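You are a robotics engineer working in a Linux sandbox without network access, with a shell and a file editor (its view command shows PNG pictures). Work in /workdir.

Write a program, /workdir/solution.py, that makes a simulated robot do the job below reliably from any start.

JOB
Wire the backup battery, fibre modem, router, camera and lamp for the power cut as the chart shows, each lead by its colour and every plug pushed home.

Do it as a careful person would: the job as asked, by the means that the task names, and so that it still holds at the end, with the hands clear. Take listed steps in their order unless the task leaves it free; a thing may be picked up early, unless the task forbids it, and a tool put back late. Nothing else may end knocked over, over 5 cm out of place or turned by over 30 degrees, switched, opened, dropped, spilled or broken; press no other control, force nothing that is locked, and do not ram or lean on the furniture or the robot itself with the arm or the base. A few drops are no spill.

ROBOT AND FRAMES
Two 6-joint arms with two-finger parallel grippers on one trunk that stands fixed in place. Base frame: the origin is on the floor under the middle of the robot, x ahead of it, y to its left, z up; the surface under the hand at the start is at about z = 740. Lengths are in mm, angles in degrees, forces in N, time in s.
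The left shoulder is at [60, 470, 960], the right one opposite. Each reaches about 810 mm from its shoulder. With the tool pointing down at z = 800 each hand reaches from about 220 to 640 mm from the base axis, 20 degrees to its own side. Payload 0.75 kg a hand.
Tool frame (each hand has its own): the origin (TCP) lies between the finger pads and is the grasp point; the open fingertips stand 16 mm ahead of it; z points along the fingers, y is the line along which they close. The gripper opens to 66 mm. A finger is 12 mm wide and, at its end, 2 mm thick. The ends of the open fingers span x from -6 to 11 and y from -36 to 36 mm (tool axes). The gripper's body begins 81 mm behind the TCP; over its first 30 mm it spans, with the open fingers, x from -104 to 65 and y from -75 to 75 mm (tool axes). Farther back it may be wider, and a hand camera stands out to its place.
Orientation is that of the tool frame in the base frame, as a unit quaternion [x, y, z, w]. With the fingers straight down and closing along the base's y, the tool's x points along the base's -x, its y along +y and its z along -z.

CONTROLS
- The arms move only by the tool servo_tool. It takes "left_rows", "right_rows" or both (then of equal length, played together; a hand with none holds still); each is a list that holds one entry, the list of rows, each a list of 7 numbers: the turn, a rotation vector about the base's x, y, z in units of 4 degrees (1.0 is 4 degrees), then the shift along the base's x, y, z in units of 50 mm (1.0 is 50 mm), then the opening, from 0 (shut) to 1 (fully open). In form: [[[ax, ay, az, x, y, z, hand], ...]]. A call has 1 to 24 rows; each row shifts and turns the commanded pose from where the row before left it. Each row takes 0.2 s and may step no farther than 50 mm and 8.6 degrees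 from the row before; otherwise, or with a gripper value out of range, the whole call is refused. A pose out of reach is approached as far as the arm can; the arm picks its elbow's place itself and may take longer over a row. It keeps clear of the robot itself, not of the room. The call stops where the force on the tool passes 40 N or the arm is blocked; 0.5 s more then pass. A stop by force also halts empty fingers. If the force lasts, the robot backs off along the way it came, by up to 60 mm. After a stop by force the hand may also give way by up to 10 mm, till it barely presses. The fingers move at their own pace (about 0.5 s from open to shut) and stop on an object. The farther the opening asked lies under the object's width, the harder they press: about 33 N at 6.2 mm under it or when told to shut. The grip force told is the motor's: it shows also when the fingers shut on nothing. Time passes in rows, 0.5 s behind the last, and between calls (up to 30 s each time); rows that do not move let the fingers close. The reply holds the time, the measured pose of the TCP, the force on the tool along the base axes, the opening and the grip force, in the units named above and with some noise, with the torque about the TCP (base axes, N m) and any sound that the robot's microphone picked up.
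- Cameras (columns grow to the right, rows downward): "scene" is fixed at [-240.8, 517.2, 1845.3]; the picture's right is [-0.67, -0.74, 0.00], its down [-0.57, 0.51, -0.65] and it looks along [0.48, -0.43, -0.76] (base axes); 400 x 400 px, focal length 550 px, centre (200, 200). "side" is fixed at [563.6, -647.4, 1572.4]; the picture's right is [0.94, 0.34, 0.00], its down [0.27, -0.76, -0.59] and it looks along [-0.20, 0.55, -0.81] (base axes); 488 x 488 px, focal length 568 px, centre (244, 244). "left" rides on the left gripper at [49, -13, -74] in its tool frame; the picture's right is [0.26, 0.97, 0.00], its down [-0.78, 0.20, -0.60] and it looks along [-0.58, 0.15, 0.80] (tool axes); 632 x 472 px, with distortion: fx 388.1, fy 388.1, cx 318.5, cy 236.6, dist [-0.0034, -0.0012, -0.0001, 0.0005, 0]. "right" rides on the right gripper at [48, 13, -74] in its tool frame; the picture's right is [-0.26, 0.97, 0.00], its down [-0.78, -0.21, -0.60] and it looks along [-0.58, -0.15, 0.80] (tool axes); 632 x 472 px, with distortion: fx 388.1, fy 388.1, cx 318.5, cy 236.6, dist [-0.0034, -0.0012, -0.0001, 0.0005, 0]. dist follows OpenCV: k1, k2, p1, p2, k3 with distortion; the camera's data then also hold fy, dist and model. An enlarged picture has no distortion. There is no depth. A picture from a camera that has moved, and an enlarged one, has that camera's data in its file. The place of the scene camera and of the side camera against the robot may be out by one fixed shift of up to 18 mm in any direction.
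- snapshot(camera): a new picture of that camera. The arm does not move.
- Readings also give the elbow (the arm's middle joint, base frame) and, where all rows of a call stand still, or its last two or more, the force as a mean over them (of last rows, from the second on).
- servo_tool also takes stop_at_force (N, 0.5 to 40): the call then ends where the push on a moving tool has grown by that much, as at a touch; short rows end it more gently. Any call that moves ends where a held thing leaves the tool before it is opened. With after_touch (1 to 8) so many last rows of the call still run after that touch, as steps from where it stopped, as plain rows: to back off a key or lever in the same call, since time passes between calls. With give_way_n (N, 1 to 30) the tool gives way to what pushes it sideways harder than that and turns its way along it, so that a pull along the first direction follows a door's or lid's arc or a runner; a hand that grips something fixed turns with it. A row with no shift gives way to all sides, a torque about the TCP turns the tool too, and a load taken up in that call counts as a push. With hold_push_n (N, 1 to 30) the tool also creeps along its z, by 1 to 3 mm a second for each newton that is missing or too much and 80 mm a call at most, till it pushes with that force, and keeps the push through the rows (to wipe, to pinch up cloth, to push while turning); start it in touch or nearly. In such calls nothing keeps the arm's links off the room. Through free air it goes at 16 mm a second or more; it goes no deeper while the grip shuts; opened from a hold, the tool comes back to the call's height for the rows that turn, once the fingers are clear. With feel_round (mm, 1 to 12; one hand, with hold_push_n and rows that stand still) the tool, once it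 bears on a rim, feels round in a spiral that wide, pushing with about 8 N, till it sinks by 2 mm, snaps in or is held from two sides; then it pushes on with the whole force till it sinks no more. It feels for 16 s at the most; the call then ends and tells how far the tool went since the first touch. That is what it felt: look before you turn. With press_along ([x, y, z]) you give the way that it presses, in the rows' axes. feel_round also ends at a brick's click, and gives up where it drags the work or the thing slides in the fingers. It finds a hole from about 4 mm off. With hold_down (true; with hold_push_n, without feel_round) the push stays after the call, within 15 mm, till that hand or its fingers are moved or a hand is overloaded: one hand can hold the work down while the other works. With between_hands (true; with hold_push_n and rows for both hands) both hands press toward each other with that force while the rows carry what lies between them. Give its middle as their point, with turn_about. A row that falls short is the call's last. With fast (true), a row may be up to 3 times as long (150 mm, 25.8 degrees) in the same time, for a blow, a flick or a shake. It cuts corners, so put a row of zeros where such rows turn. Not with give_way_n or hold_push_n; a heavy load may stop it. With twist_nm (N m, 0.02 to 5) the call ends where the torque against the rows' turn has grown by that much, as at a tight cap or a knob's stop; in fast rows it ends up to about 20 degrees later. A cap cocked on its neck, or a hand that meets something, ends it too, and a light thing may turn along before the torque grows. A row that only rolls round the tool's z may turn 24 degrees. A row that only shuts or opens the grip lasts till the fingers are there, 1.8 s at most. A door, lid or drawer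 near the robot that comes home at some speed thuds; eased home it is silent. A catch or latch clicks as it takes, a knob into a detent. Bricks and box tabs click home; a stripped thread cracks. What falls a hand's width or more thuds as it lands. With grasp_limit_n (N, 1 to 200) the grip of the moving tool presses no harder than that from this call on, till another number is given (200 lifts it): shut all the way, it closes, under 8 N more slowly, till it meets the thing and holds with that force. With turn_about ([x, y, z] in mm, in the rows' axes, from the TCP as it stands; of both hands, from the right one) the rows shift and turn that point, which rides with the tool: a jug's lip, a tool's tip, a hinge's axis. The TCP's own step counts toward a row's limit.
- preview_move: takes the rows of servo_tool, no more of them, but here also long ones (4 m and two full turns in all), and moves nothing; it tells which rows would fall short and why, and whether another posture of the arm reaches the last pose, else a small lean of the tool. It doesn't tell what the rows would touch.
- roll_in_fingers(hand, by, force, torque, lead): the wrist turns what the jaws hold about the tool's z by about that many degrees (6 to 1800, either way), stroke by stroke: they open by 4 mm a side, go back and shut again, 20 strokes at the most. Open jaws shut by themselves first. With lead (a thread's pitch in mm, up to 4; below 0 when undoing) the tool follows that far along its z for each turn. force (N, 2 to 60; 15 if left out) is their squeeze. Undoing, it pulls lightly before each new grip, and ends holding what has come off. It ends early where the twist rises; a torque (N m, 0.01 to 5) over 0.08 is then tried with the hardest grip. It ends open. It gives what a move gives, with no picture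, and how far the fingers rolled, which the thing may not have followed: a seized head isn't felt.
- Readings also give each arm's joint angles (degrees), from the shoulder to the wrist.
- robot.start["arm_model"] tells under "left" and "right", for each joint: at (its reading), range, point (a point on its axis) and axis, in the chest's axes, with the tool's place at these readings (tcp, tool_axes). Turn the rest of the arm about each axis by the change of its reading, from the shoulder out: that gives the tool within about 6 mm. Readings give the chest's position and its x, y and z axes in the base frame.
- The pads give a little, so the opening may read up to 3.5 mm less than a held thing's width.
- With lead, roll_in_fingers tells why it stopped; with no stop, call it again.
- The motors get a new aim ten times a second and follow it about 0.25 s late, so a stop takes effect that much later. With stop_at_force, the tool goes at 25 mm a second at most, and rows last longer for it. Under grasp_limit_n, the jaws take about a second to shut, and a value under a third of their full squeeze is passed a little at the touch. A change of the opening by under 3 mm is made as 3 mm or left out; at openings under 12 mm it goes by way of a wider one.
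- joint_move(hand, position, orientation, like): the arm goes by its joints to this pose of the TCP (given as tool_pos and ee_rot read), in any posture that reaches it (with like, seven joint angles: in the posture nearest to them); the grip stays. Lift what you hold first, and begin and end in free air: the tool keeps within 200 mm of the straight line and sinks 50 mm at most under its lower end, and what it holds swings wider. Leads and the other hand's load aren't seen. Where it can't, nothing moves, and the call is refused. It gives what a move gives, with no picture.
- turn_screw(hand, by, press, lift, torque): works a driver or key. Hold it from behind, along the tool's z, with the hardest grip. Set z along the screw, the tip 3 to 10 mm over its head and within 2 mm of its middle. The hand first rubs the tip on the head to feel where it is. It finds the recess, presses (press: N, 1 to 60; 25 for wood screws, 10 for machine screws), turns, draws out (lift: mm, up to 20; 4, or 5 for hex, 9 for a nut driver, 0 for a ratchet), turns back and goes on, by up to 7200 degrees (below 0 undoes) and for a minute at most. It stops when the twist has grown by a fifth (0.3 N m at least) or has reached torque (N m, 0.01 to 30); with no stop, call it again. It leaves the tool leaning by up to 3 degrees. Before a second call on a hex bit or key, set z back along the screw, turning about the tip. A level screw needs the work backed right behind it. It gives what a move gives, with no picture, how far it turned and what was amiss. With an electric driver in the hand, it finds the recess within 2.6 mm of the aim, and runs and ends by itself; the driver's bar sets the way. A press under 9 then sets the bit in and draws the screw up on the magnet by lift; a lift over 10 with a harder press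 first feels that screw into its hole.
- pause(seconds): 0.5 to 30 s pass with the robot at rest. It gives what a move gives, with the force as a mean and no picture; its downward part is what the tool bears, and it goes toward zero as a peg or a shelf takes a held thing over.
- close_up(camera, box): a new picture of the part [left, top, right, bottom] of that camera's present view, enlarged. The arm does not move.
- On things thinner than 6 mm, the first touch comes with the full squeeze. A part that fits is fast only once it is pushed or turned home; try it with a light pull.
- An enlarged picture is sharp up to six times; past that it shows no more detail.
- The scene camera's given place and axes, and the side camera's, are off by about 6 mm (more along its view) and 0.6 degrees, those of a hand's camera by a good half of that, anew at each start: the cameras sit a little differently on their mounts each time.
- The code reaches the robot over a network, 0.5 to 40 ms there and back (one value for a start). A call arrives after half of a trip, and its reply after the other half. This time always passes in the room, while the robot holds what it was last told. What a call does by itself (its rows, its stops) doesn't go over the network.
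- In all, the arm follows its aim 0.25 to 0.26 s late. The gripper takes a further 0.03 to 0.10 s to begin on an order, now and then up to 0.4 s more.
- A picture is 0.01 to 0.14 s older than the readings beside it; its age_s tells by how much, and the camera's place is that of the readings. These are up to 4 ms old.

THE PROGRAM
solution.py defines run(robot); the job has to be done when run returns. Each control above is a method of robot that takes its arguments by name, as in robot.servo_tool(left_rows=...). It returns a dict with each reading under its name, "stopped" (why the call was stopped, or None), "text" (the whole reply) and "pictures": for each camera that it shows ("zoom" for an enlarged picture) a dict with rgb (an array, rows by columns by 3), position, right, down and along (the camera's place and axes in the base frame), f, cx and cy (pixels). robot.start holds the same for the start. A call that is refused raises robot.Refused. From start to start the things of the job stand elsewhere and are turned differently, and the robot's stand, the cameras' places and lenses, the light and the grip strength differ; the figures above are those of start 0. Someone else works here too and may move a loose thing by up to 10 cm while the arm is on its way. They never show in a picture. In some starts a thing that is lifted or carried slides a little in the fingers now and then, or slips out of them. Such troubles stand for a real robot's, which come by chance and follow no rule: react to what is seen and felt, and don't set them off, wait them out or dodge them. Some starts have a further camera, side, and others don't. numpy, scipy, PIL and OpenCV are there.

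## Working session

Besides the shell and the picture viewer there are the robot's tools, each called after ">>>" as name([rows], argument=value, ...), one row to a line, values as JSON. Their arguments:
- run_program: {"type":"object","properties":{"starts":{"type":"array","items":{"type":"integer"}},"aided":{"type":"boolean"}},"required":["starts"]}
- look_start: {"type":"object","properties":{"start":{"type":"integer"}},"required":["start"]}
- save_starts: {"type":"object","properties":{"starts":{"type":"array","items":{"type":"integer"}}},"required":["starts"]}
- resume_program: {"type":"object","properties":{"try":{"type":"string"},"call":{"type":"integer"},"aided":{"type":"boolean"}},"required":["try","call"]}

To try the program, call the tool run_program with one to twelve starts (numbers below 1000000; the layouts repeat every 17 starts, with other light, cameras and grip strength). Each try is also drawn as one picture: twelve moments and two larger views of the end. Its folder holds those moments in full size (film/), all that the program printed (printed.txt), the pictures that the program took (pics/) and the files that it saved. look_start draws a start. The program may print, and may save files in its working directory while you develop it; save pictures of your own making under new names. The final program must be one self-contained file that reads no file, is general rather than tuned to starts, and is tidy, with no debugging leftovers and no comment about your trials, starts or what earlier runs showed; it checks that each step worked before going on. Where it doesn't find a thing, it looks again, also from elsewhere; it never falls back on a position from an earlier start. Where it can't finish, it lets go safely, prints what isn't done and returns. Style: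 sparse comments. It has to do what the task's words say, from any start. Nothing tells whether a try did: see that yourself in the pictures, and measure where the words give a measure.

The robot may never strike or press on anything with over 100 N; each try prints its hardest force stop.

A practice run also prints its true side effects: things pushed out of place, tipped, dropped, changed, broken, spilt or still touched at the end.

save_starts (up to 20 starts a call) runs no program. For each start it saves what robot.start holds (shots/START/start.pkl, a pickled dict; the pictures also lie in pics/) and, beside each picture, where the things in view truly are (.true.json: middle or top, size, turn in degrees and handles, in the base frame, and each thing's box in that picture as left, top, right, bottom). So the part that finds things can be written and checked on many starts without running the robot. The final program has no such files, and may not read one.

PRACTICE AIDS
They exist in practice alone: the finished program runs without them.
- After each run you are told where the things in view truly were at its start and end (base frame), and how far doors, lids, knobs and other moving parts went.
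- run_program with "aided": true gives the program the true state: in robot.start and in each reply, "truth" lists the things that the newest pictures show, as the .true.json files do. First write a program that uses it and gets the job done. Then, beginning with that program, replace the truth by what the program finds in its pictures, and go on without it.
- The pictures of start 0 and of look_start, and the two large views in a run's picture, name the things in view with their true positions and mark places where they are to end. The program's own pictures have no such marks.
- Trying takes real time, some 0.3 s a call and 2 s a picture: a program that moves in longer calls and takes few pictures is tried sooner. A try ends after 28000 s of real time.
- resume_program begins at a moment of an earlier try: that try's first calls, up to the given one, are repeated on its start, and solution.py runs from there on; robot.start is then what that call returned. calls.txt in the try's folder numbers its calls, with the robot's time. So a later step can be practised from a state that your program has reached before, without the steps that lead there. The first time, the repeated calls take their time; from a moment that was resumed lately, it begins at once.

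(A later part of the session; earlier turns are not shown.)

```bash
cd /workdir && ls && wc -l src/*.py && cat build.py && cat exp/full.py
```

```text
an1.py
an2.py
an3.py
an4.py
an5.py
ba.py
ba2.py
board1.py
board2.py
build.py
cal1.py
cal_s0.pkl
dbg.py
e1.py
e2.py
e3.py
e4.py
ed.py
exp
fv.py
gauge.pkl
gf.py
gp.py
gv.py
ins.pkl
kin.py
lg.py
lib.py
lr.sh
lr2.sh
m.py
mkcal.py
montage.py
montage2.py
mp.py
off.py
ov.py
pics
pl.py
pp.py
pv.py
runs
shots
sight.pkl
sm.py
solution.py
src
src_old1
src_old2
src_old3
src_old4
src_old5
src_old6
src_old7
src_old8
src_old9
start0
t1.py
t10.py
t11.py
t12.py
t13.py
t14.py
t15.py
t16.py
t17.py
t2.py
t20.py
t21.py
t22.py
t23.py
t24.py
t25.py
t26.py
t27.py
t28.py
t3.py
t30.py
t31.py
t32.py
t33.py
t34.py
t35.py
t36.py
t37.py
t38.py
t39.py
t4.py
t40.py
t41.py
t42.py
t43.py
t44.py
t45.py
t46.py
t47.py
t48.py
t49.py
t5.py
t50.py
t51.py
t52.py
t53.py
t54.py
t55.py
t6.py
t60.py
t7.py
t70.py
t71.py
t72.py
t73.py
t74.py
t8.py
t9.py
tr.py
v
zs.py
  131 src/a_base.py
  294 src/b_arm.py
  147 src/c_board.py
   58 src/d_space.py
  244 src/e_table.py
  403 src/f_plan.py
  518 src/g_job.py
 1795 total
#!/usr/bin/env python3
# build.py final | dev [extra files]
import sys,glob,re
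mode=sys.argv[1]
text=''.join(open(f).read() for f in sorted(glob.glob('/workdir/src/*.py')))
if mode=='final':
    text=''.join(l for l in text.splitlines(True) if not l.rstrip().endswith('#D'))
else:
    text+='\n\n'+open('/workdir/dbg.py').read()
    for f in sys.argv[2:]: text+='\n\n'+open(f).read()
open('/workdir/lib.py' if mode=='lib' else '/workdir/solution.py','w').write(text)
plain_run = run


def run(robot):
    import traceback
    robot = Recorder(robot); t = time.time()
    sys.stdout = open('dbg.txt', 'w', buffering=1)
    try:
        plain_run(robot)
    except (Exception, KeyboardInterrupt):
        print(traceback.format_exc())
    finally:
        print('time', time.time() - t, robot.calls); robot.save(); sys.stdout.flush()


plain_calibrate = Job.calibrate


def calibrate_and_chart(job, arm):
    plain_calibrate(job, arm)
    if arm.side == 'left':
        job.travel(arm, Pose([300, 130, 930], hand_axes(-10, 25)))
        cv2.imwrite('chart.png', arm.zoom(job.board.pose([[150, -150, 130], [150, 150, 330], [150, 150, 130], [150, -150, 330]])).rgb[..., ::-1])


Job.calibrate = calibrate_and_chart
```

```bash
cd /workdir && cat src/g_job.py
```

```text
SEARCH_PLACES = [(270, 150, 15), (270, 80, 15), (270, 220, 15), (330, 120, 15), (250, 20, 12), (230, 150, 5), (270, -40, 12)]
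SURVEY_SHIFTS = [(0, 0), (45, 65), (-60, -45), (20, -30), (-30, 30)]
# outward and upward from the middle of a socket; a plug that meets the rim slides the other way
AIM_SHIFTS = [(.2, .35), (.2, .9), (0, -.3), (.8, .4), (-.5, .4), (.2, 1.4)]
STEADY_FORCES, BRIEF_FORCES = (3, 5, 7, 9, 12, 14, 16, 18, 20), (24, 27, 30, 33, 36, 40, 44)
ROCKING = [(1, 0), (1, 1), (0, 1), (-1, 0), (-1, -1), (0, -1)]
# how far ahead of its far plug and how high a lead is held while it is laid down, as shares of its length, and the pitch
LAYING_ARC = [(.06, .97, 70), (.35, .86, 55), (.62, .66, 40), (.82, .4, 22)]
HOME_GAP = 2.2
LOOP_HEIGHT = 95
MOST_STEPS = 70


class Job:
    def __init__(self, robot):
        self.robot = robot
        self.arms = [Arm(robot, side) for side in ('left', 'right')]
        self.board, self.active = Board(self.arms), self.arms[1]
        self.planner, self.plan, self.unchecked = Planner(self.board), None, []
        self.engaged, self.touched, self.fruitless = False, False, 0

    def travel(self, arm, goal, margin=12., step=35.):
        """Moves through free air, by a detour up and away from the board if the straight way is not clear.
        An empty hand crosses the table above the loops of the plugged leads."""
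        def room(tool):
            return clearance(self.board, tool, max(arm.opening, arm.width), arm.load)

        self.use(arm)
        start = arm.tool()
        margin, lowest = min(margin, room(start) - 2, room(goal) - 2), min(start.p[2], goal.p[2]) - 12
        crossing = np.linalg.norm((goal.p - start.p)[:2]) > 70 and not len(arm.load)
        for back, up in ((0, 0), (40, 10), (0, 50), (80, 30), (50, 90), (-40, 50), (110, 70), (0, 140), (90, 160)):
            detour = []
            for pose in start, goal:
                rise = max(up, LOOP_HEIGHT - self.board.pose.local(pose(FINGERTIP))[2]) if crossing else up
                via = pose.shifted(self.board.pose.R @ [-back, 0, rise])
                detour += [via] if rise > 5 and arm.slack(via) > 0 else []
            path = arm.route(detour + [goal], step)
            if all(tool.p[2] > lowest and room(tool) > margin for tool in map(arm.tool, path)):
                return arm.follow(path)
        raise Trouble(f'no clear way for the {arm.side} arm')

    def park(self, arm):
        arm.opening, rest = FULL_OPENING, Pose([300, 350 * arm.sign, NOMINAL_TABLE + 240], hand_axes(0, 0))
        if self.board.pose is None:
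            arm.move(rest)
        else:
            self.travel(arm, rest)

    def use(self, arm):
        if self.active is not arm:
            self.park(self.active)
            self.active = arm

    def find_board(self, arm):
        self.use(arm)
        for x, y, pitch in SEARCH_PLACES:
            arm.move(Pose([x, y * arm.sign, NOMINAL_TABLE + 165], hand_axes(-10 * arm.sign, pitch)))
            view = arm.look()
            if self.board.find(view):
                return view
        raise Trouble(f'the {arm.side} camera does not find the devices')

    def calibration_poses(self, arm, count):
        """Safe poses that look at the sockets, with joint angles as different as can be."""
        random, poses = np.random.default_rng(0), []
        for y, distance, yaw, pitch, roll in random.uniform((-60, 140, -55, -10, -35), (300, 260, 55, 40, 35), (900, 5)):
            axes = self.board.pose.R @ hand_axes(yaw, pitch, roll)
            pose = arm.aim(self.board.pose([0, y * arm.sign, SOCKET_HEIGHT]), distance, axes, 6)
            sight = self.board.pose.R.T @ pose.R @ arm.mount.R[:, 2]
            if (sight[0] > .6 and sight[2] < -.25 and pose.p[1] * arm.sign > -60 and pose.p[0] > 230 and arm.slack(pose) > 8
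                    and pose(hand_points(FULL_OPENING))[:, 2].min() > NOMINAL_TABLE + 50
                    and clearance(self.board, pose, FULL_OPENING) > 35):
                poses.append(pose)
        angles = np.array([arm.solve(pose) for pose in poses]) * [1.5, 2, 1.5, .7, 1.5, .7]
        chosen = [np.linalg.norm(angles - angles.mean(0), axis=1).argmin()]
        while len(chosen) < count:
            chosen.append(np.linalg.norm(angles[:, None] - angles[chosen], axis=2).min(1).argmax())
        order = [chosen.pop(0)]
        while chosen:
            order.append(chosen.pop(np.linalg.norm(angles[chosen] - angles[order[-1]], axis=1).argmin()))
        return [poses[k] for k in order]

    def calibrate(self, arm):
        views = [self.find_board(arm)]
        for pose in self.calibration_poses(arm, 14):
            self.travel(arm, pose, 25)
            views.append(arm.look())
            self.board.observe(views[-1], 16)
            self.board.adjust()
        for view in views:
            view.update()
            self.board.observe(view, 4)
        self.board.adjust()
        print('rms', np.sqrt(np.mean(self.board.fit.fun[:-52] ** 2)) * .5, len(self.board.sightings), self.board.state)  #D

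    def viewpoint(self, target, distance, arms, yaw=0., pitch=-20.):
        """The arm and pose nearest to a wish from which the camera looks down on a target."""
        options = [(abs(turned) / 10 + abs(raised) / 5 + abs(rolled) / 4 + farther * 30 + 2 * (arm is not self.active), arm,
                    arm.aim(target, distance * (1 + farther), hand_axes(yaw + turned, pitch + raised, rolled)))
                   for turned in (0, -15, 15, -30, 30, -50, 50, -90, 90) for raised in (0, 10, 20, 32)
                   for rolled in (0, -15, 15) for farther in (0, .25) for arm in arms]
        best = np.inf, None, None
        for cost, arm, pose in sorted(options, key=lambda option: option[0]):
            if cost >= best[0]:
                break
            slack = arm.slack(pose)
            if (slack > 2 and cost + max(0, 12 - slack) < best[0] and clearance(self.board, pose, FULL_OPENING) > 12
                    and pose(hand_points(FULL_OPENING))[:, 2].min() > self.board.pose.p[2] + 55):
                best = cost + max(0, 12 - slack), arm, pose
        return best[1:] if best[1] else None

    def look_from(self, station, points=None):
        """Takes a picture from a viewpoint, enlarged to the points if there are any."""
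        if station is None:
            raise Trouble('a place cannot be looked at')
        arm, pose = station
        self.use(arm)
        arm.opening = FULL_OPENING
        self.travel(arm, pose, step=42)
        arm.resync()
        return arm.look() if points is None else arm.zoom(points)

    def survey(self, shift):
        """Maps the table in front of the board."""
        def order(station):
            arm, pose = station
            return (0, abs(pose.p[1])) if arm is self.active else (1, -abs(pose.p[1]))

        targets = [self.board.pose([shift[0] - 125, y + shift[1], 0]) for y in range(-410, 401, 135)]
        stations = sorted(filter(None, (self.viewpoint(target, 270, self.arms) for target in targets)), key=order)
        grid = self.board.pose(zone_grid(0))
        whole, nearest = np.full(grid.shape[:2], UNSEEN, np.int8), np.full(grid.shape[:2], np.inf)
        for station in stations:
            view = self.look_from(station)
            labels, distance = label_table(view, self.board), np.linalg.norm(grid - view.camera.p, axis=-1)
            better = (labels != UNSEEN) & (distance < nearest)
            whole[better], nearest[better] = labels[better], distance[better]
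        self.planner.labels = whole
        show_map(self)  #D

    def inspect(self, plan):
        """Looks at a plug from close above, if need be from several sides. Returns the picture and the plug."""
        def merit(fit):
            return fit.score - .08 * (fit.kind != plan.plug.kind) - .08 * (abs(fit.roll) > ASKEW)

        arm, expected = plan.arm, plan.plug
        best, plug = None, expected._replace(score=.33)
        free = [socket for socket in (plan.socket, mate_of(plan.socket)) if socket not in self.board.filled]
        kinds = dict.fromkeys(socket.kind for socket in free)
        for turned, arms in ((0, [arm]), (70, [arm]), (-70, [arm]), (0, self.arms)):
            station = self.viewpoint(expected.pose([-12, 0, 0]), 160, arms, expected.pose.yaw + plan.hold.flip + turned)
            if station and plug.score < .55:
                view = self.look_from(station, expected.pose(corners((-58, 32, -35, 35, 0, 0))))
                found = find_plugs(label_table(view, self.board, 2.5), plug.colour, self.board)
                guesses = [near for near in found if np.linalg.norm(near.pose.p - expected.pose.p) < 30][:1] + [expected]
                for kind, guess in itertools.product(kinds, guesses):
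                    if plug.score < .8 or (abs(plug.roll) > ASKEW and kind != plug.kind):
                        fitted = fit_lying(view, resting(guess, kind=kind), LYING_SPREAD, (6, *FIT_REACHES))
                        if merit(fitted) > merit(plug) + .03:
                            best, plug = view, fitted
        if best is None:
            raise Trouble(f'the {plug.colour} plug is no longer where it was')
        labels = label_table(best, self.board)
        self.planner.labels = np.where(labels == UNSEEN, self.planner.labels, labels)
        return best, plug

    def revise(self, plug):
        plan = self.planner.revised(self.plan, plug)
        if plan is None:
            raise Trouble(f'there is no room to take the {plug.colour} plug')
        self.plan = plan
        print('PLAN', self.robot.calls, self.plan.socket, round(self.plan.cost), self.plan.arm.side, tuple(self.plan.hold), self.plan.spot and self.board.pose.local(self.plan.spot.p), *([self.board.pose.local(self.plan.foot.p), 'LAY'] if self.plan.foot else []))  #D
        if abs(plug.roll) > ASKEW: print('   ROLL', round(plug.roll), plan.release and round(plan.release.roll))  #D

    def hover(self, plan, above):
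        """Brings the open fingers over a plug and measures it from there as well."""
        arm, plug = plan.arm, plan.plug
        arm.opening = opening_for(plug.kind, plan.hold) + (0 if on_body(plan.hold) else 12)
        self.travel(arm, backed_off(grasp_pose(plug, plan.hold), 30))
        close = arm.zoom(plug.pose(corners((-KINDS[plug.kind].body[0] - 14, 12, -13, 13, -10, 10))))
        seen = fit_lying(close, plug, HOVER_SPREAD, FIT_REACHES)
        if seen.score < .25:
            raise Trouble(f'the {plug.colour} plug is not where it was')
        if abs(folded(seen.roll - plug.roll)) > ASKEW:
            plug = resting(plug, roll=seen.roll)
        views, doubt = ([above, close], 1) if above.arm is arm else ([close], [1, 1, .35, 1, 1, 1])
        plug = fit_rolled(views, plug, HOVER_SPREAD * doubt, FIT_REACHES)
        return plug if plug.score > .25 else seen

    def close_on(self, plan):
        """Goes down round a plug and shuts. Returns the plug's pose in the tool's frame."""
        arm, plug, tool = plan.arm, plan.plug, grasp_pose(plan.plug, plan.hold)
        self.engaged = self.touched = True
        arm.opening = opening_for(plug.kind, plan.hold)
        arm.move(backed_off(tool, 21))
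        arm.glide(FINGERTIP, tool(FINGERTIP), tool.R[:, 2], (15, 10, 6))
        for distance, enough in ((3.5, 0), (1.5, 0), (0, 0), (0, 1.5), (0, 1.5)):
            if arm.force[2] < 20 and FINGERTIP[2] - tool.local(arm.tool()(FINGERTIP))[2] > enough:
                arm.glide(FINGERTIP, tool(FINGERTIP), tool.R[:, 2], [distance])
        print('   at grasp', tool.local(arm.tool()(FINGERTIP)) - FINGERTIP, np.degrees(turn_between(tool.R, arm.tool().R)))  #D
        arm.grip(0)
        width = held_width(plug.kind, plan.hold)
        print('   grip', arm.width, width)  #D
        if not (width - 2.9 if on_body(plan.hold) else 1.2) < arm.width < width + 1.5:
            raise Trouble(f'the fingers did not shut on the sides of the {plug.colour} plug')
        lying = arm.tool().inverse() @ plug.pose
        forward, across = unit(lying.R[:, 0] * [1, 0, 1]), np.array([0, np.sign(lying.R[1, 1]), 0])
        in_hand = Pose(lying.p * [1, 0, 1], np.transpose([forward, across, np.cross(forward, across)]))
        arm.load = in_hand(corners((0, KINDS[plug.kind].tip[0], -6, 6, -4, 4)))
        return in_hand

    def pick(self, plan):
        arm, plug, hold = plan.arm, plan.plug, plan.hold
        in_hand = self.close_on(plan)
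        print('   plug at', self.board.pose.local(plug.pose.p), 'in hand', in_hand.p)  #D
        if plan.spot is None and arm.width > held_width(plug.kind, hold):
            self.planner.strikes[plug.colour] = MOST_STRIKES
            raise Trouble(f'the {plug.colour} plug lies askew')
        drawn = arm.tool().shifted(UP * 2 - heading(plug.pose.yaw)[:, 0] * (hold.back + 20))
        if self.planner.covered(plug, hold) and arm.slack(drawn) > 0 and clearance(self.board, drawn, arm.width) > 2:
            print('   DRAWN')  #D
            arm.move(drawn, step=10)
        raised = backed_off(arm.tool(), 30)
        arm.move(raised, raised.shifted(UP * 30), step=15)
        return in_hand

    def dangle(self, arm, in_hand, point, yaw, pitch, step):
        """Moves as near as can be to a wish for where a held plug's cable starts to hang and how the plug points."""
        changes = itertools.product((0, 30, -30), range(0, 330, 20),
                                    (0, -15, 15, -30, 30, -50, 50, -80, 80), (0, -15, 15, -30, 30, 45))
        for dx, dy, turned, raised in sorted(changes, key=lambda change: np.abs(change) @ (1 / np.array([8, 12, 3, 10]))):
            cable = self.board.pose @ Pose(np.add(point, [dx, dy * arm.sign, 0]), heading(yaw + turned, pitch + raised))
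            tool = cable @ Pose([50, 0, 0], np.eye(3)) @ in_hand.inverse()
            if arm.slack(tool) > 7 and clearance(self.board, tool, arm.width) > 20:
                print('   dangle', np.round(point), round(yaw), pitch, (dx, dy, turned, raised))  #D
                return self.travel(arm, tool, step=step)
        raise Trouble(f'the {arm.side} arm cannot lift the lead clear')

    def lay_out(self, plan, in_hand):
        """Draws a lead up and out from under all others, and lays it on top of them without a twist."""
        arm, length = plan.arm, LEAD_LENGTHS[plan.plug.colour] - 45
        start, foot, spot = (self.board.pose.inverse() @ pose for pose in (plan.plug.pose, plan.foot, plan.spot))
        below, inward = np.array([np.clip(start.p[0] - 30, -190, -140), start.p[1], 0]), -90 * arm.sign
        for height, share, pitch in ((170, .15, 20), (length - 90, .4, 45), (length + 50, .6, 60)):
            yaw = np.clip(start.yaw, -90, 90) * (1 - share) + inward * share
            self.dangle(arm, in_hand, below + UP * height, yaw, pitch, 20)
        self.dangle(arm, in_hand, foot.p + UP * (length + 45), inward, 70, 15)
        self.robot.pause(seconds=4)
        way = spot.p - foot.p
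        for ahead, height, pitch in LAYING_ARC:
            point = foot.p + unit(way) * min(ahead * length, np.linalg.norm(way) + 20) + UP * height * length
            self.dangle(arm, in_hand, point, inward, pitch, 14)

    def carry(self, plan, in_hand):
        """Carries a plug toward its socket, over the other leads as far as its cable allows."""
        arm, mate = plan.arm, mate_of(plan.socket)
        start, gate = arm.tool(), gate_pose(arm, self.board.mouth(plan.socket), in_hand)
        for share in (.1, .5, .9):
            tool = start.toward(gate, share)
            tail = tool(in_hand([-35, 0, 0])) - self.board.mouth(mate)([-35, 0, 0])
            room = np.sqrt(max((LEAD_LENGTHS[plan.plug.colour] - 105) ** 2 - tail[:2] @ tail[:2], 0))
            tool = tool.shifted(UP * max((min(room, 130) if mate in self.board.filled else 60) - tail[2], 0))
            if arm.slack(tool) > 3 and clearance(self.board, tool, arm.width, arm.load) > 15:
                self.travel(arm, tool, step=25)

    def let_go(self, arm):
        arm.grip(max(arm.opening, arm.width + 14))
        arm.load, self.engaged, tool = np.zeros((0, 3)), False, arm.tool()
        for away in (backed_off(tool, 38), backed_off(tool, 25), tool.shifted(UP * 30)):
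            if arm.handy(away) and arm.slack(away) > 0:
                return arm.move(away, step=14)

    def lay_down(self, plan):
        arm, tool = plan.arm, grasp_pose(plan.plug._replace(pose=plan.spot, roll=0), plan.release)
        self.travel(arm, backed_off(tool, 30).shifted(UP * 30), step=25)
        arm.move(backed_off(tool, 21), step=15)
        arm.glide(FINGERTIP, tool(FINGERTIP), tool.R[:, 2], (13, 7, 3, .5))
        self.let_go(arm)

    def free_hand(self):
        """After a failed step, lays down what is carried and takes the fingers clear."""
        arm = self.active
        depth, _, height = self.board.pose.local(arm.tool()(FINGERTIP))
        if self.plan and len(arm.load) and arm.width > 1.2 and depth < -35 and height > 12:
            plans = (self.planner.put_at([self.plan], spot) for _, spot in self.planner.spots(self.plan.plug, self.plan.socket))
            for plan in itertools.islice(filter(None, plans), 1):
                try:
                    self.lay_down(plan)
                except Trouble as trouble:
                    print(trouble)
        if self.engaged:
            self.let_go(arm)

    def line_up(self, plan, in_hand):
        """Brings a held plug before its socket and measures both. Returns the socket's pose and the plug's in the hand."""
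        arm, mouth = plan.arm, self.board.mouth(plan.socket)
        self.travel(arm, gate_pose(arm, mouth, in_hand), step=25)
        held = plan.plug._replace(pose=arm.tool() @ in_hand, roll=0)
        view = arm.zoom(np.vstack([held.pose(corners((-36, 10, -12, 12, -9, 9))), mouth(corners((0, 0, -14, 14, -10, 12)))]))
        held = fit_held(view, held)
        print('   held', round(held.score, 2), in_hand.local(view.tool.local(held.pose.p)), np.degrees(turn_between(np.eye(3), in_hand.R.T @ view.tool.R.T @ held.pose.R)))  #D
        in_hand = view.tool.inverse() @ held.pose
        if held.score < .45 or arm.width < 5 or clearance(self.board, mouth @ in_hand.inverse(), arm.width) < -1:
            raise Trouble(f'the {held.colour} plug has slipped')
        place = match_socket(view, plan.socket, mouth, 3)
        print('   socket', None if place is None else mouth.local(place), arm.width)  #D
        return mouth if place is None else Pose(place, mouth.R), in_hand

    def approach(self, plan, mouth, in_hand):
        """Steers a held plug's tip into the socket's mouth. Returns by how much the command has to lead the joints."""
        arm, length, axis = plan.arm, KINDS[plan.socket.kind].tip[0], mouth.R[:, 0]
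        tip, home = in_hand([length, 0, 0]), mouth @ in_hand.inverse()
        for _ in range(3):
            arm.move(home.shifted(-axis * (length + 45)), step=20)
            arm.move(home.shifted(-axis * (length + 22)), step=10)
            error = arm.glide(tip, mouth.p, axis, (15, 10, 7, 4.8, 3.2, 1.7))
            print('   settled', error, mouth.local(arm.tool()(tip)), np.degrees(turn_between(home.R, arm.tool().R)))  #D
            if error < .9:
                break
        lead = .3 * (arm.command - arm.q) + .7 * arm.sag
        arm.glide(tip, mouth.p, axis, (0, -1.5, -3))
        return lead

    def press(self, plan, mouth, in_hand, lead, force, rock=False):
        """Presses a held plug along its socket's axis, or pulls if the force is negative. Returns how deep its tip is.
        A high force is given only briefly, and slanted against the plug's tipping in the fingers."""
        def command(newtons, tilt=(0, 0)):
            plug = mouth.varied(np.r_[mouth.local(arm.tool()(in_hand.p))[0] + np.sign(force), 0, 0, 0, tilt])
            slant = np.clip(-.2 - .2 * mouth.local(arm.tool()(tip))[2], -.4, .1) if newtons > 15 and not rock else 0
            return arm.joints_for(plug @ in_hand.inverse()) + lead + arm.bend(tip, mouth.R[:, 0] + UP * slant, newtons)

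        arm, tip = plan.arm, in_hand([KINDS[plan.socket.kind].tip[0], 0, 0])
        try:
            if force in BRIEF_FORCES:
                arm.send([command(force), command(force), command(12)])
            else:
                arm.send([(arm.command + command(force)) / 2] + [command(force, tilt) for tilt in ROCKING * rock + [(0, 0)] * 2])
        except Trouble:
            if force < 0:
                raise
        print('   push', force, mouth.local(arm.tool()(tip)), np.degrees(turn_between(mouth.R, (arm.tool() @ in_hand).R)), arm.force, arm.width)  #D
        return mouth.local(arm.tool()(tip))[0]

    def push_home(self, plan, mouth, in_hand, lead):
        """Pushes harder and harder till the plug is heard to snap in, then eases off. Tells whether it did.
        Rocking keeps a plug from binding, but makes a round one creep in the fingers."""
        arm, kind, share = plan.arm, KINDS[plan.socket.kind], 0
        arm.heard_snap = False
        for force in STEADY_FORCES + BRIEF_FORCES:
            rock = force in STEADY_FORCES[3:] and bool(share < .3 or not kind.round)
            share = self.press(plan, mouth, in_hand, lead, force, rock) / kind.tip[0]
            stuck = force >= 12 and share < .17 or force >= 20 and share < .35
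            if arm.heard_snap or stuck or share > 1.3:
                break
        self.press(plan, mouth, in_hand, lead, 0)
        return arm.heard_snap

    def pull_out(self, plan, mouth, in_hand):
        """Pulls harder and harder till the held plug is clear of its socket."""
        for force in range(4, 46, 3):
            if self.press(plan, mouth, in_hand, plan.arm.sag, -force) < -2:
                plan.arm.heard_pop = False
                return plan.arm.move((mouth @ in_hand.inverse()).shifted(mouth.R[:, 0] * -55), step=15)
        raise Trouble(f'the {plan.plug.colour} plug does not come out')

    def plug_in(self, plan, in_hand):
        """Lines a plug up and pushes it home; after each miss it is measured anew and aimed a little differently."""
        for outward, upward in AIM_SHIFTS:
            mouth, in_hand = self.line_up(plan, in_hand)
            mouth = mouth.shifted(mouth.R @ [0, outward * plan.arm.sign, upward])
            checkpoint(self, plan=plan, mouth=mouth, in_hand=in_hand)  #D
            self.unchecked += [plan.socket] * (plan.socket not in self.unchecked)
            if self.push_home(plan, mouth, in_hand, self.approach(plan, mouth, in_hand)):
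                self.board.filled.add(plan.socket)
                return self.let_go(plan.arm)
            self.pull_out(plan, mouth, in_hand)
        raise Trouble(f'the {plan.plug.colour} plug does not go in')

    def grip_in_socket(self, plan):
        self.use(plan.arm)
        self.board.filled.discard(plan.socket)
        self.unchecked.append(plan.socket)
        plan.arm.opening = opening_for(plan.plug.kind, plan.hold)
        self.travel(plan.arm, backed_off(grasp_pose(plan.plug, plan.hold), 35))
        return self.close_on(plan)

    def reseat(self, plug, socket):
        """Takes hold of a plug that is only part way in and pushes it on, or else plugs it in anew."""
        self.plan = plan = cheapest(self.planner.regrips(plug, socket))
        if plan is None:
            raise Trouble(f'there is no room to take the {plug.colour} plug')
        mouth, in_hand = self.board.mouth(socket), self.grip_in_socket(plan)
        if self.push_home(plan, mouth, in_hand, plan.arm.sag):
            self.board.filled.add(socket)
            return self.let_go(plan.arm)
        self.pull_out(plan, mouth, in_hand)
        self.plug_in(plan, in_hand)

    def plug_at(self, socket):
        """The plug in a socket as seen from above, or None if there is none."""
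        mouth, shares = self.board.mouth(socket), []
        guesses = [Plug(0, socket.colour, socket.kind, mouth.varied(np.r_[-out, -yaw / 9, 0, 0, 0, yaw]))
                   for out, yaw in ((0, 0), (6, 0), (0, 12), (0, -12))]
        top = strip(mouth.shifted(UP * KINDS[socket.kind].body[2] / 3), (-20, -11), (.5, 3))
        for yaw, pitch in ((0, -10), (30, 0), (-30, 0)):
            station = self.viewpoint(mouth([-12, 0, 0]), 150, self.arms, yaw, pitch)
            view = self.look_from(station, mouth(corners((-42, 12, -16, 16, -10, 10))))
            plug = guesses[0]
            for guess in guesses:
                if plug.score < .7:
                    plug = max(plug, fit_plug([view], guess, SEATED_SPREAD, (5, 3, 1.5, .8)), key=lambda fit: fit.score)
            if plug.score > .35:
                return plug
            shares.append((colourfulness(view.sample(view.rgb, top), socket.colour, view.wood) > 0).mean())
            print('   share', shares[-1])  #D
        return guesses[0] if socket in self.board.filled and np.median(shares) > .7 else None

    def check(self, socket):
        """Looks whether a socket's plug is home, and pushes it on if it stands out."""
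        plug = self.plug_at(socket)
        print('   gap', plug and -self.board.mouth(socket).local(plug.pose.p)[0], socket.device, socket.label, plug and round(plug.pose.yaw - self.board.pose.yaw))  #D
        if plug is None:
            self.board.filled.discard(socket)
        elif self.board.mouth(socket).local(plug.pose.p)[0] < -HOME_GAP:
            self.reseat(plug, socket)
        else:
            self.board.filled.add(socket)

    def take(self):
        """Takes hold of the planned plug, on the table or in its socket. Returns its pose in the tool's frame."""
        if self.plan.socket in self.board.filled:
            print('PLAN', self.robot.calls, self.plan.socket, round(self.plan.cost), self.plan.arm.side, tuple(self.plan.hold), 'UNPLUG', self.board.pose.local(self.plan.spot.p), self.board.pose.local(self.plan.foot.p))  #D
            self.planner.undone[self.plan.socket] += 1
            in_hand = self.grip_in_socket(self.plan)
            self.pull_out(self.plan, self.board.mouth(self.plan.socket), in_hand)
            return in_hand
        above, plug = self.inspect(self.plan)
        for _ in range(3):
            self.revise(plug)
            plug = self.hover(self.plan, above)
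            if abs(folded(plug.roll - self.plan.plug.roll)) < ASKEW:
                return self.pick(self.plan._replace(plug=plug))
        raise Trouble(f'it is not clear how the {plug.colour} plug lies')

    def next_step(self):
        """Maps the table, then takes one plug to its socket, or it or its whole lead to a better place."""
        self.survey(SURVEY_SHIFTS[self.fruitless % len(SURVEY_SHIFTS)])
        checkpoint(self)  #D
        self.fruitless += 1
        self.plan = self.planner.next_plan()
        if self.plan is None:
            raise Trouble('no loose plug can be taken')
        in_hand, self.fruitless = self.take(), 0
        plan, colour = self.plan, self.plan.plug.colour
        if plan.foot:
            self.lay_out(plan, in_hand)
            self.lay_down(plan)
            self.planner.on_top, self.planner.strikes[colour] = colour, 0
        elif plan.spot:
            self.lay_down(plan)
            self.planner.last_roll = way_rolled(plan.hold, plan.release.roll)
        else:
            self.carry(plan, in_hand)
            self.planner.on_top = colour
            self.plug_in(plan, in_hand)
            self.planner.strikes[colour] = 0

    def wire(self):
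        """Works till every plug has been seen at home with nothing touched since, or till no more headway is made."""
        for _ in range(5 * MOST_STEPS):
            complete = len(self.board.filled) == len(SOCKETS)
            weary = self.fruitless > 15 or self.planner.steps.total() >= MOST_STEPS
            if self.touched and (complete or weary or self.fruitless > 3 or any(arm.heard_pop for arm in self.arms)):
                doubtful = self.board.filled | set(self.unchecked)
                self.unchecked = [socket for socket in SOCKETS[::self.active.sign] if socket in doubtful]
                self.touched = False
                for arm in self.arms:
                    arm.heard_pop = False
            if not self.unchecked and (complete or weary):
                return
            try:
                self.free_hand()
                self.plan = None
                if self.unchecked:
                    self.check(self.unchecked.pop(0))
                else:
                    self.next_step()
            except Exception as trouble:
                print('TROUBLE', self.robot.calls, end=' ')  #D
                if not isinstance(trouble, Trouble): print('CRASH', __import__('traceback').format_exc())  #D
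                print(trouble)
                self.planner.setbacks += [self.plan] if self.plan else []

    def finish(self):
        for step in (self.free_hand, lambda: self.park(self.active)):
            try:
                step()
            except Exception as trouble:
                print(trouble)
        for socket in SOCKETS:
            if socket not in self.board.filled or socket in self.unchecked:
                print(f'not done: the {socket.colour} plug for {socket.device} {socket.label}')


def run(robot):
    job = Job(robot)
    try:
        for arm in job.arms:
            job.calibrate(arm)
    except (Trouble, robot.Refused) as trouble:
        print(f'nothing is wired: {trouble}')
        return
    pickle.dump(dict(state=job.board.state, errors=[a.errors for a in job.arms]), open('cal.pkl', 'wb'))  #D
    job.wire()
    job.finish()
```

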